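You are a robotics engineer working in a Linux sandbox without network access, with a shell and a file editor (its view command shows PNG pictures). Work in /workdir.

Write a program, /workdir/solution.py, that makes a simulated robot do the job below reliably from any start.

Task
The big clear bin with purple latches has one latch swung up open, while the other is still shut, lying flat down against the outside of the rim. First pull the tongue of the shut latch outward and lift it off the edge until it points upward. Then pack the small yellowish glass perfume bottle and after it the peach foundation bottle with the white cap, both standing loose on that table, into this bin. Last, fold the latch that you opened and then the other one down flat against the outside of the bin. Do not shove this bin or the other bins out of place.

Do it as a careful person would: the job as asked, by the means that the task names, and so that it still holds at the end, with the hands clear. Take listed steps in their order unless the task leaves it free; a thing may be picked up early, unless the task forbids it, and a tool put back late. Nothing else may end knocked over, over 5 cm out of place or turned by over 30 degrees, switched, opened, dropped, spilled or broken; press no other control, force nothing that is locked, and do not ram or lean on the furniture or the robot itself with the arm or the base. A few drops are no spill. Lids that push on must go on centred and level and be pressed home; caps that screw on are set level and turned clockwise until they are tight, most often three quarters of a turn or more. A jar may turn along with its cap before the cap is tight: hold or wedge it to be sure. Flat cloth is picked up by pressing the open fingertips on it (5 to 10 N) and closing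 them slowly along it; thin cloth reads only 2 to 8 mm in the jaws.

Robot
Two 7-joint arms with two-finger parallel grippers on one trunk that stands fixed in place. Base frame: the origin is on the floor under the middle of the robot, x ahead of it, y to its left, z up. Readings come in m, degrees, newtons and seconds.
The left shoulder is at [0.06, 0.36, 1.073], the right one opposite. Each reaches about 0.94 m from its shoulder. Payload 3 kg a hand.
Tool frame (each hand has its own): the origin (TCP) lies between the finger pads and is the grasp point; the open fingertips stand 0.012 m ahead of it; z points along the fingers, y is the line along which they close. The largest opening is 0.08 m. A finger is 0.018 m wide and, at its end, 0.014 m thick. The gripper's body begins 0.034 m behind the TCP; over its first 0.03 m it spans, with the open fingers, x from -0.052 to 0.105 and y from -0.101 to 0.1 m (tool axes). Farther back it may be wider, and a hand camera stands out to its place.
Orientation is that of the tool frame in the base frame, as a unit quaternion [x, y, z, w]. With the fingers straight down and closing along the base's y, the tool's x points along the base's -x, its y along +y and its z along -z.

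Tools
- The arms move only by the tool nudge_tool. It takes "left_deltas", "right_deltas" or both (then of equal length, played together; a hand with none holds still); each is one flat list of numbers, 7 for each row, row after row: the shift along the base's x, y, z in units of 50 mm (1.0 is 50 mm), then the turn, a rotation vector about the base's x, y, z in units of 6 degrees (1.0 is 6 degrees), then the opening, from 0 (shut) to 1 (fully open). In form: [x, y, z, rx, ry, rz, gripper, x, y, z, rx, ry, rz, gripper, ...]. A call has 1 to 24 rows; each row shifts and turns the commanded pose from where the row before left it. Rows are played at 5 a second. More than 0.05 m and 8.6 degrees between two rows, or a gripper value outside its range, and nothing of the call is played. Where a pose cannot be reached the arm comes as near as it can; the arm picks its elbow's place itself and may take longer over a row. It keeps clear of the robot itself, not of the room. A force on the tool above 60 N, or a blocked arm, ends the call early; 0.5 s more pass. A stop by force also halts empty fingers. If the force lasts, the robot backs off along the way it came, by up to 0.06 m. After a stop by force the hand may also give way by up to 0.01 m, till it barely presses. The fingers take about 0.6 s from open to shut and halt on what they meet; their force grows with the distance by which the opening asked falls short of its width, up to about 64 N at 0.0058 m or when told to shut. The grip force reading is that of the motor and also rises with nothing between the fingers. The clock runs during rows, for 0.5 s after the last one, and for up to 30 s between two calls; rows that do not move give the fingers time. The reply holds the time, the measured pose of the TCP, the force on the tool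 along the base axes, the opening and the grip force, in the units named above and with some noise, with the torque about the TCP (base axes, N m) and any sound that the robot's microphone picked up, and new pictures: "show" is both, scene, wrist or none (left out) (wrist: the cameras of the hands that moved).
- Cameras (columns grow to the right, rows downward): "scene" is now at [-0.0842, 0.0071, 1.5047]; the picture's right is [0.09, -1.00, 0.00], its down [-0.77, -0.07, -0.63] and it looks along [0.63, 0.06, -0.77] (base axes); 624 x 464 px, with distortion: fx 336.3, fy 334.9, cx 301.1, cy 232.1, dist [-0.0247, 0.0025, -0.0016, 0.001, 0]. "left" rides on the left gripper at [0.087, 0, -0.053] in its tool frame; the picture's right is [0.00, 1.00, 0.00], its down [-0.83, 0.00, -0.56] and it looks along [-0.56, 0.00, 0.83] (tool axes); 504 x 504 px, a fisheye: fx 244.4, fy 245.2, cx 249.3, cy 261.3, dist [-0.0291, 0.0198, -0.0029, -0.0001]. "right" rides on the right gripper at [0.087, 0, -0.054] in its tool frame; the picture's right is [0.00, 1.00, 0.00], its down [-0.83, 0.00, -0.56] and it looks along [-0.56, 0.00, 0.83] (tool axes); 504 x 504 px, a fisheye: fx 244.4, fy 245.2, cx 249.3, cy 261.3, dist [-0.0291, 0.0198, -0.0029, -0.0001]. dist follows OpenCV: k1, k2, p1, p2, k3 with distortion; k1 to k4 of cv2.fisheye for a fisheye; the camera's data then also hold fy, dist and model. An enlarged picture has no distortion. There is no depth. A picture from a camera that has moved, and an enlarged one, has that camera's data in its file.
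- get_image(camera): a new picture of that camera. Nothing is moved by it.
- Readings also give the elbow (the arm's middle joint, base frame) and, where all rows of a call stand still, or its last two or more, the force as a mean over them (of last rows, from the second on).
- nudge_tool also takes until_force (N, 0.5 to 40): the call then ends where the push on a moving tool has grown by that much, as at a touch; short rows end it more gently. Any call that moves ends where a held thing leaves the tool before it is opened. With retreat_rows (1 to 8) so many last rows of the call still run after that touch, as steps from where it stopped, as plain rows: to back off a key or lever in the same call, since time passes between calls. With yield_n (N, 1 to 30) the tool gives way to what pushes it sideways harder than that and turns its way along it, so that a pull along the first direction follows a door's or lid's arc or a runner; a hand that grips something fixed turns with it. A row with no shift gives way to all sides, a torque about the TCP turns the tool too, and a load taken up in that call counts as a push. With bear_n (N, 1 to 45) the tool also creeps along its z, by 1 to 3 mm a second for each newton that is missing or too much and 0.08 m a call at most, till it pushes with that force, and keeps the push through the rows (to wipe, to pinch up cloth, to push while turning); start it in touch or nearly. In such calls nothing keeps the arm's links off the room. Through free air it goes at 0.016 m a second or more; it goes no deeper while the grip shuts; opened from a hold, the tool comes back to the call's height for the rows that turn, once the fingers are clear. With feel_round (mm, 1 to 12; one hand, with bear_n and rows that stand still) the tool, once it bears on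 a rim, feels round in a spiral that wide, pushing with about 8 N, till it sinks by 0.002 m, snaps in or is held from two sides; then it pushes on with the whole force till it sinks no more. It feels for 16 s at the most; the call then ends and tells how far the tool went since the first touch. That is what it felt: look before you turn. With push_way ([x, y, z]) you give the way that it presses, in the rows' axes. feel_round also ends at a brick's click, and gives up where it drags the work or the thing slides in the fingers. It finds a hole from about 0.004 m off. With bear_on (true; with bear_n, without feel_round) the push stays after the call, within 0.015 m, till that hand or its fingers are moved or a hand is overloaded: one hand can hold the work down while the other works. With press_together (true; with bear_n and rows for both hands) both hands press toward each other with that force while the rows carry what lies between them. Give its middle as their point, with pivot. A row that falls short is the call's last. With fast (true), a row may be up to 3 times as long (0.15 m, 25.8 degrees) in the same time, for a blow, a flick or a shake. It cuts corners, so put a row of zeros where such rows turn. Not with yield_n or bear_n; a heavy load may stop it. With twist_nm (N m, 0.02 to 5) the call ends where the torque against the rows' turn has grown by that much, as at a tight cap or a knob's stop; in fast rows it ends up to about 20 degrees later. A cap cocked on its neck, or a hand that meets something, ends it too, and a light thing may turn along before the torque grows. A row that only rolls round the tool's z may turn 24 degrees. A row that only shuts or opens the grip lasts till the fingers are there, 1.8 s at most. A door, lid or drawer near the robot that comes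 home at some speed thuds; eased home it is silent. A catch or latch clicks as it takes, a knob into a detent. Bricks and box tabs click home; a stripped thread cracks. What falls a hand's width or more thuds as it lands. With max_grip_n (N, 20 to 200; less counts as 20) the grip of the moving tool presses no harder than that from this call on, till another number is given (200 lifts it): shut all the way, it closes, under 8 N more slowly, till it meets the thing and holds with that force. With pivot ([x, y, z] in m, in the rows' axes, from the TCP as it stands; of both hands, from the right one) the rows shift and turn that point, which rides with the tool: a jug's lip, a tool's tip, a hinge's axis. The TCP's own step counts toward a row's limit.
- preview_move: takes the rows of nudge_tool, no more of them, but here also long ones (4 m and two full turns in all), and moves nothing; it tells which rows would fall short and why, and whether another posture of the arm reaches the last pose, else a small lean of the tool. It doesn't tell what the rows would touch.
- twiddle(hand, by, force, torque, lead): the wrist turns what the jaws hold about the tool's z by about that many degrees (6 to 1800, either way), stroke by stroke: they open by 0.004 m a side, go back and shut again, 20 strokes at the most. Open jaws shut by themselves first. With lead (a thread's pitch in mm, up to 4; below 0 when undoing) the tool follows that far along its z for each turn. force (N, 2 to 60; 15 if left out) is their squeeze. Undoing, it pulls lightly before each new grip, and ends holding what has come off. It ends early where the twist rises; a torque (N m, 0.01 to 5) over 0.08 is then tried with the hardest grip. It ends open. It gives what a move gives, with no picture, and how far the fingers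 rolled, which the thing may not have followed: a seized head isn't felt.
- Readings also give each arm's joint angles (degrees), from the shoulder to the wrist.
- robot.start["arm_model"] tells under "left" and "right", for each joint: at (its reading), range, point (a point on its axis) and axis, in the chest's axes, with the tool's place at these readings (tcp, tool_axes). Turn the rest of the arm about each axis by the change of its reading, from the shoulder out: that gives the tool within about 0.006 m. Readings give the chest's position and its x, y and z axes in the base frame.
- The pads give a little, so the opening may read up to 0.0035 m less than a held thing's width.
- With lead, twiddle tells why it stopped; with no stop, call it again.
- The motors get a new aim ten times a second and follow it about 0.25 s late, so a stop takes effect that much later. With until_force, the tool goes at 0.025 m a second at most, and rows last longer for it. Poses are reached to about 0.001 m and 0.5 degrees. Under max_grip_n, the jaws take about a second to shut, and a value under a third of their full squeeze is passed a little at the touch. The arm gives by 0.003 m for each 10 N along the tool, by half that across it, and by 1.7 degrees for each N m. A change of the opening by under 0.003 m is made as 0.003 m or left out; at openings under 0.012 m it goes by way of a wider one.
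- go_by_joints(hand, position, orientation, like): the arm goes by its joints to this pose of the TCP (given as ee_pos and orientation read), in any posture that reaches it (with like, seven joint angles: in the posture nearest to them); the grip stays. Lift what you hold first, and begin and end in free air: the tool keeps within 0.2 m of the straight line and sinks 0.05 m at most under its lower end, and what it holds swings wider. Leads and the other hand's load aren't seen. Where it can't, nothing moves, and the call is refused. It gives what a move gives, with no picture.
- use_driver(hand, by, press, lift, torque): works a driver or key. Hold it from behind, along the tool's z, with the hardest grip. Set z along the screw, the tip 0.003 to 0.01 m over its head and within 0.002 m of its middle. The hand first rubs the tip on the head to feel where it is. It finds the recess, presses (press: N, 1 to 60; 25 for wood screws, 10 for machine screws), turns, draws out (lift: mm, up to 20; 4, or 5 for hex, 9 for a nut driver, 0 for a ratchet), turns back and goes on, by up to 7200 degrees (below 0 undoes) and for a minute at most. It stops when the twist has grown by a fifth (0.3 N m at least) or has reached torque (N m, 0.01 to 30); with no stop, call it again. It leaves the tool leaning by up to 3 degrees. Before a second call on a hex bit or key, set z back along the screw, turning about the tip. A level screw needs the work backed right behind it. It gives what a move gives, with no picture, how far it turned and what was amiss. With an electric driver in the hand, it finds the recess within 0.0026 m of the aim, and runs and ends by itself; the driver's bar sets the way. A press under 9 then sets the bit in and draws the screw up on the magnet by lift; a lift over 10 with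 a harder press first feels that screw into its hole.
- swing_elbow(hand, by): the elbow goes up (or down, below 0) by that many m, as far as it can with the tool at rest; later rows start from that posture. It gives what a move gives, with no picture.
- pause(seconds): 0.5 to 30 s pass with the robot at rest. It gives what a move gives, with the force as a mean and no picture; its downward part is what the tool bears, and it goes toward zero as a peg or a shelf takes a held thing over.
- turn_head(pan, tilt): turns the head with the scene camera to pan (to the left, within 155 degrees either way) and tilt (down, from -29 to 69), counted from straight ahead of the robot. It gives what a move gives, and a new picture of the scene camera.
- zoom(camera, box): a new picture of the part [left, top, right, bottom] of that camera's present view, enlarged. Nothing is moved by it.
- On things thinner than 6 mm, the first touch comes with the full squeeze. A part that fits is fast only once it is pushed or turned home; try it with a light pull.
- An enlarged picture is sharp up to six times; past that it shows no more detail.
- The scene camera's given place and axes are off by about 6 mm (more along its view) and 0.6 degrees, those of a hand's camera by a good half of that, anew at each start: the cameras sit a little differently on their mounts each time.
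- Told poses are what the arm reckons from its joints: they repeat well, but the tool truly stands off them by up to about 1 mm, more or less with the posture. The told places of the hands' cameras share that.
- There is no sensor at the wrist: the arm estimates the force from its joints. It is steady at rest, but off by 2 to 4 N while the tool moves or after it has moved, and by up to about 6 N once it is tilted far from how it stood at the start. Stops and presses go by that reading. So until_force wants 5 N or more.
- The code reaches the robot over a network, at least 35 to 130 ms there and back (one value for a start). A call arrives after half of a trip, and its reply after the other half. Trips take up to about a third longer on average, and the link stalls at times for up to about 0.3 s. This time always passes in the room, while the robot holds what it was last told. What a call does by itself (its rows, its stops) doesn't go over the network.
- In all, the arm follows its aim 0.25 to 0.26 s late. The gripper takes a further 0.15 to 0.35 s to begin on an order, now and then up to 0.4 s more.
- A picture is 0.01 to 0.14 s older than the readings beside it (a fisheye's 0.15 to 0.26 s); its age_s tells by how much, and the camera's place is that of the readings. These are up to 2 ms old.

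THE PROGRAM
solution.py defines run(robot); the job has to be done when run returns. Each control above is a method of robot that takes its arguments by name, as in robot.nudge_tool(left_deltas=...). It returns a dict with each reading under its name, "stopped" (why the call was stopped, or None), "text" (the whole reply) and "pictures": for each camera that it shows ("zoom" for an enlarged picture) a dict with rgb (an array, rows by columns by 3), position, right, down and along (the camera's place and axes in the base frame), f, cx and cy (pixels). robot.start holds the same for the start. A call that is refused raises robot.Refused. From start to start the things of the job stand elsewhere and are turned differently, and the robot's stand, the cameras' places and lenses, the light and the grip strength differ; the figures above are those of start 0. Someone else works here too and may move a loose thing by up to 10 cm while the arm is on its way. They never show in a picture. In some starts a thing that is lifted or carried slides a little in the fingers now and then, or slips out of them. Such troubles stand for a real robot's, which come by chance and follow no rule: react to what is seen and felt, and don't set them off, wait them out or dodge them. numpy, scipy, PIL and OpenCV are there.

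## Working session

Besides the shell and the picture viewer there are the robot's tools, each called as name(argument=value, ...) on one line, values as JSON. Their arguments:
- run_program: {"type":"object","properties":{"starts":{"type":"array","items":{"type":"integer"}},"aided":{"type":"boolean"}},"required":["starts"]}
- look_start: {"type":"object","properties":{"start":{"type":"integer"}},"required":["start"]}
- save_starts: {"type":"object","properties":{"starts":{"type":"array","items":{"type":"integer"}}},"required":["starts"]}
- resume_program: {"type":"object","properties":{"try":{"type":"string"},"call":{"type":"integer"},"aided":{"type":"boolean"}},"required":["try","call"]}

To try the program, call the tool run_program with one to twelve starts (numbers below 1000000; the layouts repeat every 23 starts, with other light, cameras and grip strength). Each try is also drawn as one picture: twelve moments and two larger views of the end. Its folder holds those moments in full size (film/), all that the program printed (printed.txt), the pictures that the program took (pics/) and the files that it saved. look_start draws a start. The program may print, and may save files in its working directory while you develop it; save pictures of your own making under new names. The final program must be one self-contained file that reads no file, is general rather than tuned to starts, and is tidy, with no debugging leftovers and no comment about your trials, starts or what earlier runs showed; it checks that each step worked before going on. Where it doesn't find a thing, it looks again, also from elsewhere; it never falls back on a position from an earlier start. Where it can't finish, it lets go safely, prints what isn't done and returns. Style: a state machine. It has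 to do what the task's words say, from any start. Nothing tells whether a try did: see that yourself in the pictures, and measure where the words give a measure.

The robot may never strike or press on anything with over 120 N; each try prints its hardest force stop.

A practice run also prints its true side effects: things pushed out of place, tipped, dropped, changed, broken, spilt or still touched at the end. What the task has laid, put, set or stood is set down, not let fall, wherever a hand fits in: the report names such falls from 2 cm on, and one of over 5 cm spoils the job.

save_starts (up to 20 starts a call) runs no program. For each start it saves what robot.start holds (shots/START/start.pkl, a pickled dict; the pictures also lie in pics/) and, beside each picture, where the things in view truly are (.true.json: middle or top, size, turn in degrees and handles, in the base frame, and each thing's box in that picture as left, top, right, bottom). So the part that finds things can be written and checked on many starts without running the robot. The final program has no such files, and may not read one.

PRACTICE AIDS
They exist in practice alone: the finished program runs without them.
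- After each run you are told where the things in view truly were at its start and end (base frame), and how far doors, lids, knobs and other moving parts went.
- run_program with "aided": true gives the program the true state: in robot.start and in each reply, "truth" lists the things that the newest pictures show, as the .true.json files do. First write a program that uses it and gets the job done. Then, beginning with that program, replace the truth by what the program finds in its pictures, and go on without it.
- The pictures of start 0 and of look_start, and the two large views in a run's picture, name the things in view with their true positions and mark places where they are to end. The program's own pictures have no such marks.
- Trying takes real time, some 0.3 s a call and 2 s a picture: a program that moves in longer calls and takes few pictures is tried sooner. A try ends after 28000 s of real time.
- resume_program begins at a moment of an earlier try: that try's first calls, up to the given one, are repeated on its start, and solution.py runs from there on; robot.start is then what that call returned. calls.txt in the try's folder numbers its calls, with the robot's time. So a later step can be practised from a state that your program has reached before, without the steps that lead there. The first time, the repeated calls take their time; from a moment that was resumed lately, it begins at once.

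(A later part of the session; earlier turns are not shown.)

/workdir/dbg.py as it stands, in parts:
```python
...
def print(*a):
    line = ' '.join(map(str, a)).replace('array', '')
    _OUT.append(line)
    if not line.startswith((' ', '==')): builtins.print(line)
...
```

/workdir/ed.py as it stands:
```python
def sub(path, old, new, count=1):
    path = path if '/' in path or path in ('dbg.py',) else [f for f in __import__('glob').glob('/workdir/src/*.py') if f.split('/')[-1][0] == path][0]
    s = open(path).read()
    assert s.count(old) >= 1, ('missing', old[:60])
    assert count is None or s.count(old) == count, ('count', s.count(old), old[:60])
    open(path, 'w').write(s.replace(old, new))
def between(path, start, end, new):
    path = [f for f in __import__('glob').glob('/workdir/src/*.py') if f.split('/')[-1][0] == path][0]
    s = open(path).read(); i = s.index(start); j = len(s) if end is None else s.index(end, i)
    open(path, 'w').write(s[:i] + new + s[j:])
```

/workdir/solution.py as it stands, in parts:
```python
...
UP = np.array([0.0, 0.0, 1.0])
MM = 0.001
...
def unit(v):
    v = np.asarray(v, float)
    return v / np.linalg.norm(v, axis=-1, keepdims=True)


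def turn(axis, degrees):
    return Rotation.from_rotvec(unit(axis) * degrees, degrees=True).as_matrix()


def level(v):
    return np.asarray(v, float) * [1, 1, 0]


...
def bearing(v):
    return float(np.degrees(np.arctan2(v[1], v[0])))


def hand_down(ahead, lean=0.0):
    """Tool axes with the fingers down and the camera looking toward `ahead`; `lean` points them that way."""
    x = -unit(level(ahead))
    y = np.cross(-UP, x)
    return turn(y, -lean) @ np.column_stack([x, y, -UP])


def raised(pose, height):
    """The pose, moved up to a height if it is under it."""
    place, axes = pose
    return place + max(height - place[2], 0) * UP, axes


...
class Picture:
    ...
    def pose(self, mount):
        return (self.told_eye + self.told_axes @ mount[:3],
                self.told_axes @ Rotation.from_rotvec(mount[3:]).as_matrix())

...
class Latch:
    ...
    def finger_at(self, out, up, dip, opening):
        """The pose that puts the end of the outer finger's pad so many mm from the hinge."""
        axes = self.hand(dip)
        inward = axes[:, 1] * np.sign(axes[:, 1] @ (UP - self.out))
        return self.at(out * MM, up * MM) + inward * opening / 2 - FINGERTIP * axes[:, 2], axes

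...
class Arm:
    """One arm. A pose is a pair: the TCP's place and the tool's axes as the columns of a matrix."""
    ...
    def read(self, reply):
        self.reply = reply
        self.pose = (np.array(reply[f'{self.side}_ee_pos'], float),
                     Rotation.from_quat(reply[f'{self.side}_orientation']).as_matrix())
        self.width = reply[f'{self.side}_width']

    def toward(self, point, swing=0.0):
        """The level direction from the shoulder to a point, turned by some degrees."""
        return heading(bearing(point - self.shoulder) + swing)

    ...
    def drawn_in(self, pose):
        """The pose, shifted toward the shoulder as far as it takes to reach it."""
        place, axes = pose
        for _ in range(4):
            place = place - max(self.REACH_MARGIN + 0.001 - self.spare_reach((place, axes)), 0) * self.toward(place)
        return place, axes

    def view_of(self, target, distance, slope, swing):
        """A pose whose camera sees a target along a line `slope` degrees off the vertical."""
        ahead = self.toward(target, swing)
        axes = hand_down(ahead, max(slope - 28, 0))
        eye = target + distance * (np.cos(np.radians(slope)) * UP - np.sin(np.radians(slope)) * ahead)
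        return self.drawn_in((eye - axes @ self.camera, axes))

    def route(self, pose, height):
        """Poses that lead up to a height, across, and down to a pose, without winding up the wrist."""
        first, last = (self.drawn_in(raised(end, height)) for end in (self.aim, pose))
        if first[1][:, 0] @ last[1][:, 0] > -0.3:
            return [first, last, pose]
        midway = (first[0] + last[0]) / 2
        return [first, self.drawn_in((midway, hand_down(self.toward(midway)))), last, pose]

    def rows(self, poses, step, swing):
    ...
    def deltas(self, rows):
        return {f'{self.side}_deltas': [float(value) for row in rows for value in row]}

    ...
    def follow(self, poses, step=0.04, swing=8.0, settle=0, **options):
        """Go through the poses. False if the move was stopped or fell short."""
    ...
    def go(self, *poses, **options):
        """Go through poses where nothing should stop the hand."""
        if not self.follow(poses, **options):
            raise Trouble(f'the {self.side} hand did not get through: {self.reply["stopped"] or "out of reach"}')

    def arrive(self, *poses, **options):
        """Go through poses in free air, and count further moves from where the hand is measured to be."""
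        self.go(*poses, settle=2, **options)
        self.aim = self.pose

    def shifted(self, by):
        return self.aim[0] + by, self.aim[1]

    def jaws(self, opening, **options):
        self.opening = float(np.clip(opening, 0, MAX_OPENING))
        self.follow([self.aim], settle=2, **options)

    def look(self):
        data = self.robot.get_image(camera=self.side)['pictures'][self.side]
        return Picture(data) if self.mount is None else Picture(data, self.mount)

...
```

```bash
cd /workdir && cat > e11.py <<'E'

np.set_printoptions(precision=1,suppress=True,linewidth=200)
def run(robot):
    A={s:Arm(robot,s) for s in ['left','right']}
    for m in A.values(): m.go(*m.route(m.rest,1.1))
    T={t['name']+str(t.get('now',0)>90):t for t in robot.start['truth']+robot.get_image(camera='scene')['truth'] if 'pivot' in t}
    Ls=sorted(T.values(),key=lambda t:t['now'])
    a,b=[np.array(t['pivot']) for t in Ls]
    L=Latch(a,unit(level(a-b)),0); arm=A['right']; left=A['left']
    F=lambda m:np.array(m.reply[m.side+'_force'])@np.column_stack([L.out,L.ahead,UP])
    # left: near long wall, several depths
    mid=(a+b)/2-0.121*L.ahead+0.003*UP
    R=hand_down(L.out)
    left.opening=0.05
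    left.arrive(*left.route((mid+0.04*UP,R),a[2]+0.1))
    for depth in (8,16,22,27,32,37,42):
        left.go((mid+(12-depth)*MM*UP,R),step=0.01,settle=2)
        left.jaws(0,max_grip_n=200); w=left.width; g=left.reply['left_grip_force']
        left.read(robot.pause(seconds=1))
        print('depth',depth,'w %.1f %.1f g %.1f %.1f'%(w*1000,left.width*1000,g,left.reply['left_grip_force']),F(left))
        if depth in (32,): robot.zoom(camera='left',box=[150,250,350,450])
        left.jaws(0.04)
    left.go((mid+(12-14)*MM*UP,R),step=0.01,settle=2); left.jaws(0)
    # right: the same wall near the corner, pulled along it
    p=a-0.07*L.out-0.121*L.ahead+0.003*UP+(12-10)*MM*UP; R=hand_down(-L.out,35)
    arm.opening=0.05
    arm.arrive(*arm.route((p+0.04*UP,R),a[2]+0.1)); arm.go((p,R),step=0.01,settle=2); arm.jaws(0,max_grip_n=200)
    arm.read(robot.pause(seconds=1)); print('right w %.1f g %.1f'%(arm.width*1000,arm.reply['right_grip_force']),F(arm))
    for i in range(8):
        ok=arm.follow([arm.shifted(0.004*L.out)],step=0.002,settle=2); left.read(arm.reply)
        print(i,ok,'%.1f'%((arm.pose[0]-p)@L.out*1000),F(arm),F(left))
    arm.jaws(0.05); left.jaws(0.05)
E
cat src/[a-g]*.py e11.py > solution.py
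```

```text
(no output)
```

run_program(starts=[4,3], aided=true)

```text
start 4: the program ran to its end; ended at 85 s after 50 calls; force stops 0; side effects: none; picture: runs/016_start4/film.png
truly, at the start (base frame, m): purple bin latch middle [0.706, 0.111, 0.9], turned to 0.0 degrees (shut 0.0, open 180.0); slim perfume bottle middle [0.725, -0.099, 0.777], turned -75.0 degrees; brow kit bin middle [0.685, 0.298, 0.822], turned 6.0 degrees; peach foundation bottle middle [0.775, -0.224, 0.791], turned 75.0 degrees; purple bin latch middle [0.665, 0.485, 0.917], turned to 180.0 degrees (shut 0.0, open 180.0); cream brow kit middle [0.638, 0.358, 0.778], turned 114.0 degrees; wand concealer bag middle [0.451, 0.764, 0.889], turned -18.0 degrees; mascara bag middle [0.622, 0.374, 0.754], turned 97.0 degrees
truly, at the end (base frame, m): purple bin latch middle [0.705, 0.108, 0.9], turned to 0.0 degrees (shut 0.0, open 180.0); slim perfume bottle middle [0.725, -0.099, 0.777], turned -75.0 degrees; brow kit bin middle [0.688, 0.296, 0.822], turned 5.0 degrees; peach foundation bottle middle [0.775, -0.224, 0.791], turned 75.0 degrees; purple bin latch middle [0.67, 0.483, 0.917], turned to 180.0 degrees (shut 0.0, open 180.0); mascara bag middle [0.643, 0.207, 0.79], turned 92.0 degrees; cream brow kit middle [0.642, 0.356, 0.778], turned 113.0 degrees; mascara bag middle [0.642, 0.209, 0.754], turned 95.0 degrees; navy brow kit middle [0.728, 0.204, 0.814], turned 113.0 degrees; mascara bag middle [0.626, 0.373, 0.754], turned 96.0 degrees; cream brow kit middle [0.713, 0.352, 0.778], turned 116.0 degrees; mascara bag middle [0.749, 0.216, 0.79], turned 96.0 degrees; mascara bag middle [0.75, 0.218, 0.754], turned 96.0 degrees; mascara bag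 middle [0.735, 0.384, 0.754], turned 96.0 degrees; blush lip balm middle [0.883, 0.181, 0.825], turned 1.0 degrees; peach lip balm middle [0.862, 0.173, 0.745], turned 6.0 degrees
truly, parts that move: purple bin latch turns from 0 (shut) to 180 (open) degrees: 0 at the start, 0 to 0 on the way, 0 at the end; purple bin latch turns from 0 (shut) to 180 (open) degrees: 180 at the start, 180 to 180 on the way, 180 at the end; purple bin latch turns from 0 (shut) to 180 (open) degrees: 0 at the start, 0 to 0 on the way, 0 at the end; purple bin latch turns from 0 (shut) to 180 (open) degrees: 180 at the start, 180 to 180 on the way, 180 at the end; purple bin latch turns from 0 (shut) to 180 (open) degrees: 0 at the start, 0 to 0 on the way, 0 at the end; purple bin latch turns from 0 (shut) to 180 (open) degrees: 180 at the start, 180 to 180 on the way, 180 at the end; purple bin latch turns from 0 (shut) to 180 (open) degrees: 0 at the start, 0 to 0 on the way, 0 at the end; purple bin latch turns from 0 (shut) to 180 (open) degrees: 180 at the start, 180 to 180 on the way, 180 at the end
depth 8 w 10.3 10.3 g 23.3 23.4 [-0.7 -1.8 -0.8]
depth 16 w 10.5 10.5 g 22.5 23.2 [ 1.  -1.2 -0.1]
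depth 22 w 10.7 10.7 g 22.9 22.6 [-0.9 -1.5  0.6]
depth 27 w 4.0 4.0 g 23.6 23.6 [ 0.7 -1.2 -0.2]
depth 32 w 3.5 3.5 g 23.0 22.8 [-0.2 -0.4  0.6]
depth 37 w 3.5 3.5 g 23.0 23.3 [-0.7 -0.8  0.3]
depth 42 w 3.5 3.5 g 23.3 23.2 [0.1 0.1 0.3]
right w 10.3 g 23.4 [ 0.8 -1.6  3.2]
0 True 1.3 [-3.7 -0.9  2.6] [ 2.3 -0.7 -0.5]
1 True 3.2 [-9.6  0.5  2.7] [ 7.3 -1.5 -0.4]
2 True 5.3 [-14.3   3.1   2.1] [13.  -2.4 -0.3]
3 True 7.2 [-19.3   3.7   1.3] [17.2 -2.4  0.2]
4 True 10.4 [-20.3   2.6   1.3] [19.3 -3.4 -0.8]
5 True 13.7 [-20.4   1.6   2.8] [19.6 -3.2 -0.8]
6 True 18.0 [-20.5   3.    2.9] [19.7 -3.  -0.4]
7 True 21.8 [-20.8   1.9   2.8] [19.8 -3.1 -0.5]

start 3: the program ran to its end; ended at 88 s after 50 calls; force stops 0; side effects: none; picture: runs/016_start3/film.png
truly, at the start (base frame, m): purple bin latch middle [0.719, 0.103, 0.901], turned to 0.0 degrees (shut 0.0, open 180.0); slim perfume bottle middle [0.655, -0.178, 0.778], turned -2.0 degrees; brow kit bin middle [0.719, 0.291, 0.823], turned 0.0 degrees; peach foundation bottle middle [0.648, -0.33, 0.792], turned -46.0 degrees; purple bin latch middle [0.72, 0.479, 0.918], turned to 180.0 degrees (shut 0.0, open 180.0)
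truly, at the end (base frame, m): purple bin latch middle [0.717, 0.1, 0.901], turned to 0.0 degrees (shut 0.0, open 180.0); slim perfume bottle middle [0.655, -0.178, 0.778], turned -2.0 degrees; brow kit bin middle [0.721, 0.288, 0.823], turned -1.0 degrees; peach foundation bottle middle [0.648, -0.33, 0.792], turned -46.0 degrees; purple bin latch middle [0.725, 0.476, 0.918], turned to 180.0 degrees (shut 0.0, open 180.0); mascara bag middle [0.67, 0.205, 0.791], turned 86.0 degrees; cream brow kit middle [0.686, 0.353, 0.779], turned 106.0 degrees; mascara bag middle [0.669, 0.207, 0.755], turned 88.0 degrees; mascara bag middle [0.672, 0.372, 0.755], turned 89.0 degrees; navy brow kit middle [0.754, 0.192, 0.815], turned 107.0 degrees; cream brow kit middle [0.756, 0.341, 0.779], turned 110.0 degrees; mascara bag middle [0.776, 0.202, 0.791], turned 89.0 degrees; mascara bag middle [0.777, 0.203, 0.755], turned 89.0 degrees; mascara bag middle [0.781, 0.37, 0.755], turned 89.0 degrees; blush lip balm middle [0.902, 0.153, 0.826], turned -5.0 degrees; peach lip balm middle [0.881, 0.147, 0.746], turned 0.0 degrees
truly, parts that move: purple bin latch turns from 0 (shut) to 180 (open) degrees: 0 at the start, 0 to 0 on the way, 0 at the end; purple bin latch turns from 0 (shut) to 180 (open) degrees: 180 at the start, 180 to 180 on the way, 180 at the end; purple bin latch turns from 0 (shut) to 180 (open) degrees: 0 at the start, 0 to 0 on the way, 0 at the end; purple bin latch turns from 0 (shut) to 180 (open) degrees: 180 at the start, 180 to 180 on the way, 180 at the end; purple bin latch turns from 0 (shut) to 180 (open) degrees: 180 at the start, 180 to 180 on the way, 180 at the end; purple bin latch turns from 0 (shut) to 180 (open) degrees: 0 at the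 start, 0 to 0 on the way, 0 at the end; purple bin latch turns from 0 (shut) to 180 (open) degrees: 180 at the start, 180 to 180 on the way, 180 at the end; purple bin latch turns from 0 (shut) to 180 (open) degrees: 0 at the start, 0 to 0 on the way, 0 at the end
depth 8 w 9.9 9.9 g 36.0 36.0 [-0.7 -2.3  0.8]
depth 16 w 10.6 10.6 g 36.0 35.5 [0.2 0.2 0.4]
depth 22 w 10.6 10.6 g 35.6 36.2 [ 0.1 -1.2  1.4]
depth 27 w 3.6 3.6 g 35.9 35.6 [-0.5  2.1  1.1]
depth 32 w 3.3 3.3 g 35.5 36.2 [-0.5 -0.8  0.7]
depth 37 w 3.3 3.3 g 36.0 36.3 [-0.7  0.1  0.1]
depth 42 w 3.3 3.3 g 36.0 35.4 [-0.7 -0.4  1.2]
right w 10.2 g 35.5 [-0.5 -2.6  0.1]
0 True 0.7 [-6.4  0.8  0. ] [3.1 0.9 0.3]
1 True 2.5 [-13.5   2.1  -0.6] [ 7.3 -1.   0.8]
2 True 4.7 [-15.2   3.9  -0.9] [10.5 -1.7  0.2]
3 True 7.0 [-20.5   3.4  -0.8] [15.3 -1.9  0.5]
4 True 9.2 [-27.5   3.8   0.7] [19.2 -2.5  0.4]
5 True 11.2 [-29.8   3.5   1.1] [23.3 -3.1  1.2]
6 True 13.3 [-34.2   3.5   0.4] [28.7 -3.7  1.2]
7 True 15.6 [-37.3   4.2   1.4] [33.1 -4.   1. ]
```

```bash
cd /workdir && ls runs/016_start4/pics runs/016_start4/film; python - <<'E'
import cv2,glob,numpy as np
a=cv2.imread(sorted(glob.glob('runs/016_start4/pics/*zoom*.png'))[0]); print(a.shape)
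b=cv2.imread('start0/pics/000_right.png')[280:480,100:400]
b=cv2.resize(b,None,fx=2.6,fy=2.6,interpolation=cv2.INTER_CUBIC)
a=cv2.resize(a,(520,520))
cv2.imwrite('v/a.png',np.hstack([a,b]))
E
```

```text
runs/016_start4/film:
00_0s.png
01_7s.png
02_13s.png
03_18s.png
04_24s.png
05_36s.png
06_42s.png
07_54s.png
08_63s.png
09_69s.png
10_80s.png
11_85s.png

runs/016_start4/pics:
000_left.json
000_left.png
000_right.json
000_right.png
000_scene.json
000_scene.png
004_scene.json
004_scene.png
030_zoom.json
030_zoom.png
(504, 504, 3)
```

View /workdir/v/a.png

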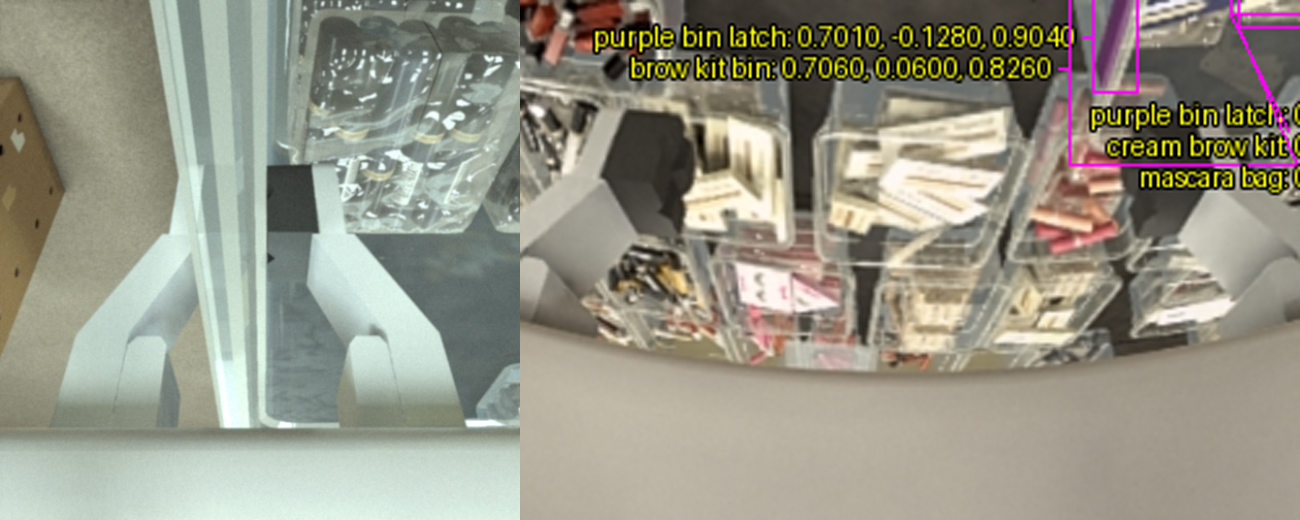

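```bash
cd /workdir && python - <<'E'
from ed import *
between('g','    def route(self','    def rows(self','''    def swing_of(self, pose):
        """How far a pose turns the hand from looking away from the shoulder, within what the wrist allows."""
        place, axes = pose
        return (bearing(-axes[:, 0]) - bearing(place - self.shoulder) + 115) % 360 - 115

    def route(self, pose, height):
        """Poses that lead up to a height, across, and down to a pose, without winding up the wrist."""
        first, last = (self.drawn_in(raised(end, height)) for end in (self.aim, pose))
        swings = self.swing_of(first), self.swing_of(last)
        if np.ptp(swings) < 100:
            return [first, last, pose]
        midway = (first[0] + last[0]) / 2
        return [first, self.drawn_in((midway, hand_down(self.toward(midway, np.mean(swings))))), last, pose]

''')
E
cat > e12.py <<'E'

np.set_printoptions(precision=1,suppress=True,linewidth=200)
def run(robot):
    A={s:Arm(robot,s) for s in ['left','right']}
    for m in A.values(): m.go(*m.route(m.rest,1.1))
    T={t['name']+str(t.get('now',0)>90):t for t in robot.start['truth']+robot.get_image(camera='scene')['truth'] if 'pivot' in t}
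    Ls=sorted(T.values(),key=lambda t:t['now'])
    a,b=[np.array(t['pivot']) for t in Ls]
    L=Latch(a,unit(level(a-b)),0); arm=A['right']; left=A['left']
    at=replace(L,hinge=a+0.035*L.ahead)
    def press(along,lean,yaw,flip):
        way=turn(UP,yaw)@L.out
        R=hand_down(-way,-lean) if flip else hand_down(way,lean)
        return L.at(-0.009,0.003)+along*MM*L.ahead-0.012*R[:,2],R
    left.opening=0
    for flip in (False,True):
        f=lambda p:(p[0],p[1]*[-1,-1,1]) if flip else p
        arm.go(*arm.route(f(at.finger_at(15,-45,55,0.08)),a[2]+0.1)); arm.go(f(at.finger_at(-8,-42,55,0.08)),step=0.01)
        print('flip',flip,arm.reply['text'].split('\n')[-4:][0],[l for l in arm.reply['text'].split('\n') if 'allow' in l])
        if not flip:
            left.go(*left.route(left.view_of(a+0.05*UP,0.42,75,25),1.15)); left.look(); left.go(*left.route(left.rest,1.15))
        for lean,yaw,lf in [(40,90,1),(40,65,1),(40,40,1),(25,90,0),(25,60,0)]:
            res=''
            for along in (-110,-90,-70,-55,-40,-25,-10):
                p=press(along,lean,yaw,lf); q=(p[0]-0.08*p[1][:,2]-0.04*L.ahead,p[1])
                try: t=robot.preview_move(**left.deltas(left.rows([*left.route(q,1.05),p],0.25,60)))['text']
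                except robot.Refused as e: t='refused '+str(e)
                if 'every row' in t: res+=' %d'%along
                else: res+=' | '+t[:260]; break
            print(lean,yaw,lf,res)
        arm.go(f(at.finger_at(15,-45,55,0.08)))
E
cat src/[a-g]*.py e12.py > solution.py
```

```text
(no output)
```

run_program(starts=[4], aided=true)

```text
start 4: the program ran to its end; ended at 35 s after 36 calls; force stops 0; side effects: none; picture: runs/017_start4/film.png
truly, at the start (base frame, m): purple bin latch middle [0.706, 0.111, 0.9], turned to 0.0 degrees (shut 0.0, open 180.0); slim perfume bottle middle [0.725, -0.099, 0.777], turned -75.0 degrees; brow kit bin middle [0.685, 0.298, 0.822], turned 6.0 degrees; peach foundation bottle middle [0.775, -0.224, 0.791], turned 75.0 degrees; purple bin latch middle [0.665, 0.485, 0.917], turned to 180.0 degrees (shut 0.0, open 180.0); cream brow kit middle [0.638, 0.358, 0.778], turned 114.0 degrees; wand concealer bag middle [0.451, 0.764, 0.889], turned -18.0 degrees; mascara bag middle [0.622, 0.374, 0.754], turned 97.0 degrees
truly, at the end (base frame, m): purple bin latch middle [0.706, 0.111, 0.9], turned to 0.0 degrees (shut 0.0, open 180.0); slim perfume bottle middle [0.725, -0.099, 0.777], turned -75.0 degrees; brow kit bin middle [0.685, 0.298, 0.822], turned 6.0 degrees; peach foundation bottle middle [0.775, -0.224, 0.791], turned 75.0 degrees; purple bin latch middle [0.665, 0.485, 0.917], turned to 180.0 degrees (shut 0.0, open 180.0); navy brow kit middle [0.727, 0.207, 0.814], turned 114.0 degrees; mascara bag middle [0.748, 0.219, 0.79], turned 97.0 degrees; mascara bag middle [0.642, 0.209, 0.79], turned 93.0 degrees; blush lip balm middle [0.883, 0.181, 0.825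], turned 1.0 degrees; mascara bag middle [0.749, 0.221, 0.754], turned 97.0 degrees; blush lip balm middle [0.912, 0.155, 0.825], turned 170.0 degrees; mascara bag middle [0.641, 0.211, 0.754], turned 96.0 degrees; peach lip balm middle [0.862, 0.173, 0.745], turned 6.0 degrees; lip balm bag middle [0.92, 0.158, 0.795], turned 8.0 degrees; peach lip balm middle [0.944, 0.179, 0.825], turned 14.0 degrees; lip balm bag middle [0.919, 0.158, 0.756], turned 6.0 degrees
truly, parts that move: purple bin latch turns from 0 (shut) to 180 (open) degrees: 0 at the start, 0 to 0 on the way, 0 at the end; purple bin latch turns from 0 (shut) to 180 (open) degrees: 180 at the start, 180 to 180 on the way, 180 at the end
flip False right joints allow a turn about the tool's z of: [110.0, -220.0] ["right joints allow a turn about the tool's z of: [110.0, -220.0]"]
40 90 1  | left hand would fall short: row 5, 6, 7 (row 5: joint 2, 7 at its end (1 is at the shoulder); short by 0.106 m and 39.0 degrees; another posture of the arm reaches the last pose)
40 65 1  | left hand would fall short: row 5, 6, 7 (row 5: joint 7 at its end (1 is at the shoulder); short by 0.04 m and 13.0 degrees; another posture of the arm reaches the last pose)
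40 40 1  -110 -90 | left hand would fall short: row 7 (row 7: the arm would meet the other arm; short by 0.069 m and 0.0 degrees; another posture of the arm reaches the last pose)
25 90 0  | left hand would fall short: row 4, 5 (row 4: the arm would meet the other arm; short by 0.029 m and 1.0 degrees; another posture of the arm reaches the last pose)
25 60 0  -110 -90 -70 | left hand would fall short: row 4, 5, 6 (row 4: the arm would meet the other arm; short by 0.006 m and 0.0 degrees; no clear posture reaches the last pose from here; it does with the tool turned by [-12.0, 5.0, -6.0] degrees about the base axes)
flip True right joints allow a turn about the tool's z of: [290.0, -50.0] ["right joints allow a turn about the tool's z of: [290.0, -50.0]"]
40 90 1  | left hand would fall short: row 5, 6, 7 (row 5: joint 2, 7 at its end (1 is at the shoulder); short by 0.106 m and 39.0 degrees; another posture of the arm reaches the last pose)
40 65 1  | left hand would fall short: row 5, 6, 7 (row 5: joint 7 at its end (1 is at the shoulder); short by 0.04 m and 13.0 degrees; another posture of the arm reaches the last pose)
40 40 1  -110 | left hand would fall short: row 7 (row 7: the arm would meet the other arm; short by 0.034 m and 0.0 degrees; another posture of the arm reaches the last pose)
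25 90 0  -110 | left hand would fall short: row 4 (row 4: the arm would meet the other arm; short by 0.003 m and 0.0 degrees; another posture of the arm reaches the last pose)
25 60 0  -110 -90 -70 -55 -40 | left hand would fall short: row 4, 5, 6 (row 4: the arm would meet the other arm; short by 0.004 m and 0.0 degrees; no clear posture reaches the last pose from here; it does with the tool turned by [-12.0, 5.0, -6.0] degrees about the base axes)
```

```bash
cd /workdir && ls runs/017_start4/pics | grep png; python - <<'E'
import cv2,glob,numpy as np
a=cv2.imread(sorted(glob.glob('runs/017_start4/pics/*left*.png'))[-1])
a=cv2.resize(a[0:340,100:440],(600,600),interpolation=cv2.INTER_CUBIC)
b=cv2.imread(sorted(glob.glob('runs/017_start4/film/*.png'))[-1]); print(b.shape)
b=cv2.resize(b,(int(b.shape[1]*600/b.shape[0]),600),interpolation=cv2.INTER_CUBIC)
cv2.imwrite('v/a.png',np.hstack([a,b]))
E
```

```text
000_left.png
000_right.png
000_scene.png
004_scene.png
011_left.png
(400, 640, 3)
```

View /workdir/v/a.png

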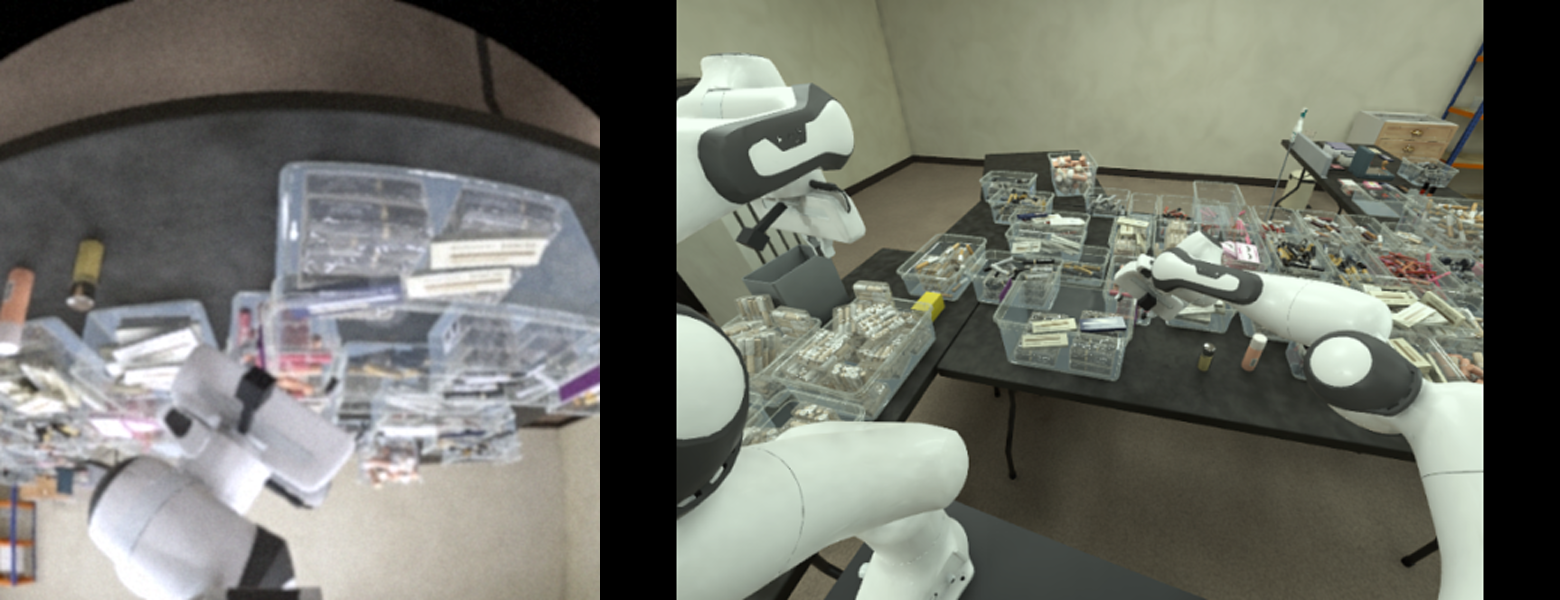

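```bash
cd /workdir && cat > e13.py <<'E'

np.set_printoptions(precision=1,suppress=True,linewidth=200)
def run(robot):
    A={s:Arm(robot,s) for s in ['left','right']}
    T={t['name']+str(t.get('now',0)>90):t for t in robot.start['truth'] if 'pivot' in t}
    Ls=sorted(T.values(),key=lambda t:t['now'])
    a,b=[np.array(t['pivot']) for t in Ls]
    L=Latch(a,unit(level(a-b)),0); arm=A['right']; left=A['left']
    for m in A.values(): m.go(*m.route(m.rest,1.1))
    B=np.column_stack([L.out,L.ahead,UP]); log=open('log.txt','w')
    F=lambda m:np.array(m.reply[m.side+'_force'])@B
    at=replace(L,hinge=a-0.034*L.ahead); D=55
    R=hand_down(-L.out,-15); rim=L.at(-0.15,0.003)-0.119*L.ahead
    left.opening=0.045
    left.arrive(*left.route((rim+0.04*UP,R),a[2]+0.1))
    ok=left.follow([(rim-0.04*UP,R)],step=0.005,until_force=6); print('palm',ok,(left.pose[0]-rim)@B*1000,F(left),file=log)
    left.jaws(0,max_grip_n=200); g=left.reply['left_grip_force']; print('grip',left.width,g,F(left),file=log)
    left.go(left.shifted(-0.003*UP),settle=2); print('pressed',F(left),file=log)
    P=lambda o,u:at.finger_at(o,u,D,0.08)
    arm.arrive(*arm.route(P(10,-42),a[2]+0.1),step=0.03)
    ok=arm.follow([P(-18,-42)],step=0.002,until_force=5); tip=lambda:(arm.pose[0]-P(0,0)[0])@B*1000
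    print('wall',ok,tip(),F(arm),file=log); wall=tip()[0]
    arm.go(arm.shifted(0.001*L.out),settle=2); print('back',tip(),F(arm),file=log)
    ok=arm.follow([arm.shifted(0.012*UP)],step=0.002,until_force=5); print('up',ok,tip(),F(arm),file=log); up=tip()[2]
    best=np.zeros(3); way=np.cos(np.radians(42))*L.out+np.sin(np.radians(42))*UP; out=''
    for i in range(16):
        ok=arm.follow([arm.shifted(0.002*way)],settle=3); left.read(arm.reply)
        snd=[l for l in arm.reply['text'].split('\n') if 'ound' in l]
        print(i,ok,tip(),F(arm),F(left),(left.pose[0]-rim)@B*1000,snd,file=log)
        if np.linalg.norm(F(arm))<np.linalg.norm(best)-5 or snd: break
        if np.linalg.norm(F(arm))>np.linalg.norm(best): best=F(arm)
    print('g %.0f wall %.1f up %.1f steps %d'%(g,wall,up,i),best,tip(),snd)
    left.jaws(0.045); log.close()
E
cat src/[a-g]*.py e13.py > solution.py
```

```text
(no output)
```

run_program(starts=[4,2,3], aided=true)

```text
start 4: the program ran to its end; ended at 42 s after 17 calls; force stops 0; side effects: bin latched latch1 is still touched; picture: runs/018_start4/film.png
truly, at the start (base frame, m): purple bin latch middle [0.706, 0.111, 0.9], turned to 0.0 degrees (shut 0.0, open 180.0); slim perfume bottle middle [0.725, -0.099, 0.777], turned -75.0 degrees; brow kit bin middle [0.685, 0.298, 0.822], turned 6.0 degrees; peach foundation bottle middle [0.775, -0.224, 0.791], turned 75.0 degrees; purple bin latch middle [0.665, 0.485, 0.917], turned to 180.0 degrees (shut 0.0, open 180.0); cream brow kit middle [0.638, 0.358, 0.778], turned 114.0 degrees; wand concealer bag middle [0.451, 0.764, 0.889], turned -18.0 degrees; mascara bag middle [0.622, 0.374, 0.754], turned 97.0 degrees
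truly, at the end (base frame, m): purple bin latch middle [0.705, 0.112, 0.9], turned to -0.0 degrees (shut 0.0, open 180.0); slim perfume bottle middle [0.725, -0.099, 0.777], turned -75.0 degrees; brow kit bin middle [0.685, 0.299, 0.822], turned 6.0 degrees; peach foundation bottle middle [0.775, -0.224, 0.791], turned 75.0 degrees; purple bin latch middle [0.664, 0.485, 0.917], turned to 180.0 degrees (shut 0.0, open 180.0); mascara bag middle [0.644, 0.209, 0.79], turned 93.0 degrees; navy brow kit middle [0.728, 0.207, 0.814], turned 114.0 degrees; mascara bag middle [0.642, 0.21, 0.754], turned 96.0 degrees; mascara bag middle [0.749, 0.219, 0.79], turned 97.0 degrees; cream brow kit middle [0.639, 0.358, 0.778], turned 114.0 degrees; mascara bag middle [0.623, 0.375, 0.754], turned 97.0 degrees; mascara bag middle [0.75, 0.221, 0.754], turned 97.0 degrees; cream brow kit middle [0.711, 0.355, 0.778], turned 117.0 degrees; blush lip balm middle [0.883, 0.181, 0.825], turned 1.0 degrees; mascara bag middle [0.731, 0.387, 0.754], turned 97.0 degrees; peach lip balm middle [0.862, 0.173, 0.745], turned 6.0 degrees
truly, parts that move: purple bin latch turns from 0 (shut) to 180 (open) degrees: 0 at the start, 0 to 0.2 on the way, 0.2 at the end; purple bin latch turns from 0 (shut) to 180 (open) degrees: 180 at the start, 180 to 180 on the way, 180 at the end; purple bin latch turns from 0 (shut) to 180 (open) degrees: 0 at the start, 0 to 0 on the way, 0 at the end; purple bin latch turns from 0 (shut) to 180 (open) degrees: 0 at the start, 0 to 0 on the way, 0 at the end; purple bin latch turns from 0 (shut) to 180 (open) degrees: 180 at the start, 180 to 180 on the way, 180 at the end; purple bin latch turns from 0 (shut) to 180 (open) degrees: 0 at the start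, 0 to 0 on the way, 0 at the end; purple bin latch turns from 0 (shut) to 180 (open) degrees: 0 at the start, 0 to 0.1 on the way, 0.1 at the end; purple bin latch turns from 0 (shut) to 180 (open) degrees: 180 at the start, 180 to 180 on the way, 180 at the end
g 23 wall -13.5 up -36.6 steps 4 [-3.9 -1.8 -9.8] [ -3.4   1.8 -28.9] []

start 2: the program ran to its end; ended at 38 s after 16 calls; force stops 0; side effects: none; picture: runs/018_start2/film.png
truly, at the start (base frame, m): purple bin latch middle [0.502, -0.426, 0.917], turned to 0.0 degrees (shut 0.0, open 180.0); slim perfume bottle middle [0.391, -0.733, 0.794], turned -149.0 degrees; brow kit bin middle [0.645, -0.305, 0.839], turned -50.0 degrees; peach foundation bottle middle [0.252, -0.696, 0.808], turned -75.0 degrees; purple bin latch middle [0.789, -0.184, 0.934], turned to 180.0 degrees (shut 0.0, open 180.0)
truly, at the end (base frame, m): purple bin latch middle [0.505, -0.426, 0.917], turned to 0.0 degrees (shut 0.0, open 180.0); slim perfume bottle middle [0.391, -0.733, 0.794], turned -149.0 degrees; brow kit bin middle [0.648, -0.304, 0.839], turned -50.0 degrees; purple bin latch middle [0.791, -0.182, 0.934], turned to 179.9 degrees (shut 0.0, open 180.0); mascara bag middle [0.548, -0.319, 0.807], turned 37.0 degrees; navy brow kit middle [0.595, -0.39, 0.831], turned 58.0 degrees; mascara bag middle [0.549, -0.317, 0.771], turned 40.0 degrees; mascara bag middle [0.616, -0.401, 0.807], turned 41.0 degrees; cream brow kit middle [0.67, -0.233, 0.795], turned 58.0 degrees; mascara bag middle [0.675, -0.21, 0.771], turned 41.0 degrees; mascara bag middle [0.618, -0.401, 0.771], turned 41.0 degrees; cream brow kit middle [0.707, -0.293, 0.795], turned 61.0 degrees; mascara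 bag middle [0.746, -0.293, 0.771], turned 41.0 degrees; blush lip balm middle [0.759, -0.548, 0.842], turned -51.0 degrees; peach lip balm middle [0.74, -0.537, 0.762], turned -46.0 degrees; blush lip balm middle [0.756, -0.587, 0.842], turned 118.0 degrees
truly, parts that move: purple bin latch turns from 0 (shut) to 180 (open) degrees: 0 at the start, 0 to 0 on the way, 0 at the end; purple bin latch turns from 0 (shut) to 180 (open) degrees: 180 at the start, 180 to 180 on the way, 180 at the end; purple bin latch turns from 0 (shut) to 180 (open) degrees: 0 at the start, 0 to 0.1 on the way, 0.1 at the end; purple bin latch turns from 0 (shut) to 180 (open) degrees: 0.2 at the start, 0.2 to 0.2 on the way, 0.2 at the end; purple bin latch turns from 0 (shut) to 180 (open) degrees: 0 at the start, 0 to 0 on the way, 0 at the end; purple bin latch turns from 0 (shut) to 180 (open) degrees: 179.9 at the start, 179.9 to 179.9 on the way, 179.9 at the end
g 25 wall -12.3 up -37.2 steps 3 [ -3.9  -2.3 -10.6] [ -5.9   0.1 -31.9] []

start 3: the program ran to its end; ended at 43 s after 17 calls; force stops 0; side effects: bin latched latch1 is still touched; picture: runs/018_start3/film.png
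truly, at the start (base frame, m): purple bin latch middle [0.719, 0.103, 0.901], turned to 0.0 degrees (shut 0.0, open 180.0); slim perfume bottle middle [0.655, -0.178, 0.778], turned -2.0 degrees; brow kit bin middle [0.719, 0.291, 0.823], turned 0.0 degrees; peach foundation bottle middle [0.648, -0.33, 0.792], turned -46.0 degrees; purple bin latch middle [0.72, 0.479, 0.918], turned to 180.0 degrees (shut 0.0, open 180.0)
truly, at the end (base frame, m): purple bin latch middle [0.717, 0.103, 0.901], turned to -0.0 degrees (shut 0.0, open 180.0); slim perfume bottle middle [0.655, -0.178, 0.778], turned -2.0 degrees; brow kit bin middle [0.719, 0.291, 0.823], turned -1.0 degrees; peach foundation bottle middle [0.648, -0.33, 0.792], turned -46.0 degrees; purple bin latch middle [0.721, 0.479, 0.918], turned to 180.0 degrees (shut 0.0, open 180.0); mascara bag middle [0.666, 0.207, 0.791], turned 86.0 degrees; navy brow kit middle [0.751, 0.195, 0.815], turned 107.0 degrees; mascara bag middle [0.665, 0.208, 0.755], turned 89.0 degrees; mascara bag middle [0.773, 0.204, 0.791], turned 90.0 degrees; cream brow kit middle [0.68, 0.356, 0.779], turned 107.0 degrees; mascara bag middle [0.666, 0.375, 0.755], turned 90.0 degrees; mascara bag middle [0.774, 0.206, 0.755], turned 90.0 degrees; cream brow kit middle [0.751, 0.345, 0.779], turned 110.0 degrees; blush lip balm middle [0.902, 0.153, 0.826], turned -5.0 degrees; mascara bag middle [0.775, 0.374, 0.755], turned 90.0 degrees; peach lip balm middle [0.881, 0.147, 0.746], turned 0.0 degrees
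truly, parts that move: purple bin latch turns from 0 (shut) to 180 (open) degrees: 0 at the start, 0 to 0.2 on the way, 0.2 at the end; purple bin latch turns from 0 (shut) to 180 (open) degrees: 180 at the start, 180 to 180 on the way, 180 at the end; purple bin latch turns from 0 (shut) to 180 (open) degrees: 0 at the start, 0 to 0 on the way, -0 at the end; purple bin latch turns from 0 (shut) to 180 (open) degrees: 180 at the start, 180 to 180 on the way, 180 at the end; purple bin latch turns from 0 (shut) to 180 (open) degrees: -0 at the start, -0 to -0 on the way, 0 at the end; purple bin latch turns from 0 (shut) to 180 (open) degrees: 0 at the start, 0 to 0 on the way, 0 at the end; purple bin latch turns from 0 (shut) to 180 (open) degrees: 180 at the start, 180 to 180 on the way, 180 at the end; purple bin latch turns from 0 (shut) to 180 (open) degrees: 0.3 at the start, 0.3 to 0.3 on the way, 0.3 at the end
g 36 wall -13.2 up -37.1 steps 4 [-6.   1.  -6.6] [ -3.6   2.2 -30.2] []
```

```bash
cd /workdir && tail -n 30 runs/018_*/log.txt
```

```text
==> runs/018_start2/log.txt <==
palm False [ -0.1   0.7 -30.1] [0.9 0.7 1.9]
grip 0.0035 24.7 [ 1.1 -1.7  1.5]
pressed [ 1.  -3.7  6.2]
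wall False [-12.3   0.2 -41.8] [ 0.4 -0.7  1.4]
back [-11.3   0.2 -41.9] [ 0.2 -1.8  1. ]
up False [-11.5   0.2 -37.2] [-0.2 -1.7 -1.1]
0 True [-10.6   0.2 -37.1] [-0.8 -2.2 -4.1] [ 1.2 -1.1  1.2] [  0.1   1.2 -30. ] []
1 True [ -9.3   0.2 -36.6] [-2.8 -0.4 -8.5] [ 2.  -0.9  1.5] [  0.2   1.4 -29.7] []
2 True [ -8.5   0.5 -36. ] [ -3.9  -2.3 -10.6] [ 3.  -0.5  2.2] [  0.3   1.5 -29.3] []
3 True [ -5.9   0.1 -31.9] [-0.8 -1.1 -0.1] [-1.9 -2.2  1.7] [ -1.7   1.3 -29.7] []

==> runs/018_start3/log.txt <==
palm False [ -0.1   0.  -29.5] [-0.1  0.9 -0.9]
grip 0.0033 35.9 [-0.2 -0.1 -0.3]
pressed [ 0.  -1.8  5.9]
wall False [-13.2   0.7 -41.6] [-0.8 -0.6  0.5]
back [-12.2   1.1 -41.9] [-2.5 -0.5  0.7]
up False [-12.3   0.8 -37.1] [-0.9 -1.5 -2.1]
0 True [-11.1   1.2 -37.2] [-3.9 -1.7 -2.5] [ 1.3  0.5 -0.5] [  0.5   0.8 -28.9] []
1 True [-10.3   0.9 -36.8] [-4.3 -1.3 -3.7] [1.8 0.5 0.2] [  0.5   0.9 -28.6] []
2 True [ -9.    0.3 -35.9] [-6.   1.  -6.6] [ 2.8 -0.7  1.1] [  0.9   0.7 -28.4] []
3 True [ -8.6  -0.3 -35.2] [-5.8  1.  -5.8] [ 3.5 -0.1  1.8] [  1.4   0.8 -27.9] []
4 True [ -3.6   2.2 -30.2] [-0.7  2.  -1.7] [-0.8  0.7 -0.4] [ -0.3   0.6 -29. ] []

==> runs/018_start4/log.txt <==
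palm False [  0.   -1.  -29.5] [1.5 0.6 0.3]
grip 0.0035 23.3 [ 1.2  0.6 -1.7]
pressed [ 0.7 -2.4  5.1]
wall False [-13.5   0.7 -42.1] [ 1.1 -1.1  1.1]
back [-12.5   1.3 -42.1] [ 1.  -0.5  0.3]
up False [-12.3   0.4 -36.6] [ 0.7 -0.6 -1.5]
0 True [-11.2   0.7 -36.4] [-0.3 -2.2 -2.3] [ 0.8 -0.3 -0.1] [ -0.8   0.2 -29.1] []
1 True [-10.1   0.8 -36.3] [-1.6 -1.8 -7.1] [ 1.8 -1.   1.1] [ -0.5   0.4 -29. ] []
2 True [ -9.3   0.6 -35.7] [-2.8 -1.4 -8.7] [ 3.2 -0.3  1.1] [ -0.3   0.2 -28.6] []
3 True [ -8.5   0.3 -35. ] [-3.9 -1.8 -9.8] [ 3.8 -0.5  2. ] [ -0.1   0.3 -28.3] []
4 True [ -3.4   1.8 -28.9] [2.5 1.3 0.8] [-2.3 -0.9 -0.7] [ -1.7   0.1 -28.9] []
```

```bash
cd /workdir && python - <<'E'
s=open('e13.py').read()
i=s.index("    P=lambda o,u")
s=s[:i]+'''    for D in (78,66):
        P=lambda o,u:at.finger_at(o,u,D,0.06); arm.opening=0.06
        tip=lambda:(arm.pose[0]-P(0,0)[0])@B*1000
        arm.arrive(*(arm.route(P(10,-45),a[2]+0.1) if D==78 else [P(10,-45)]),step=0.03)
        ok=arm.follow([P(-18,-45)],step=0.002,until_force=5); wall=tip()[0]; out=[]
        for o in (0.7,2,3.5,5,6.5,8,10,12)[:8 if D==78 else 6]:
            arm.go(P(wall+o,-44),settle=2); arm.aim=arm.pose
            ok=arm.follow([arm.shifted(0.012*UP)],step=0.001,until_force=5); t=tip()
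            out.append('(%.1f %.1f)'%(t[0]+18.5*np.cos(np.radians(D)),t[2]+18.5*np.sin(np.radians(D))))
            arm.go(P(wall+o,-44))
        print(D,'wall %.1f'%wall,*out)
    arm.go(P(wall+0.5,-44),settle=2); arm.follow([arm.shifted(0.012*UP)],step=0.001,until_force=5)
    best=np.zeros(3); way=np.cos(np.radians(48))*L.out+np.sin(np.radians(48))*UP; out=''
    for i in range(16):
        ok=arm.follow([arm.shifted(0.002*way)],settle=3); left.read(arm.reply)
        snd=[l for l in arm.reply['text'].split('\\n') if 'ound' in l]
        print(i,ok,tip(),F(arm),F(left),(left.pose[0]-rim)@B*1000,snd)
        if np.linalg.norm(F(arm))<np.linalg.norm(best)-5 or snd: break
        if np.linalg.norm(F(arm))>np.linalg.norm(best): best=F(arm)
    left.jaws(0.045); log.close()
'''
s=s.replace("L.at(-0.15,0.003)","L.at(-0.17,0.003)")
open('e14.py','w').write(s)
E
cat src/[a-g]*.py e14.py > solution.py
```

```text
(no output)
```

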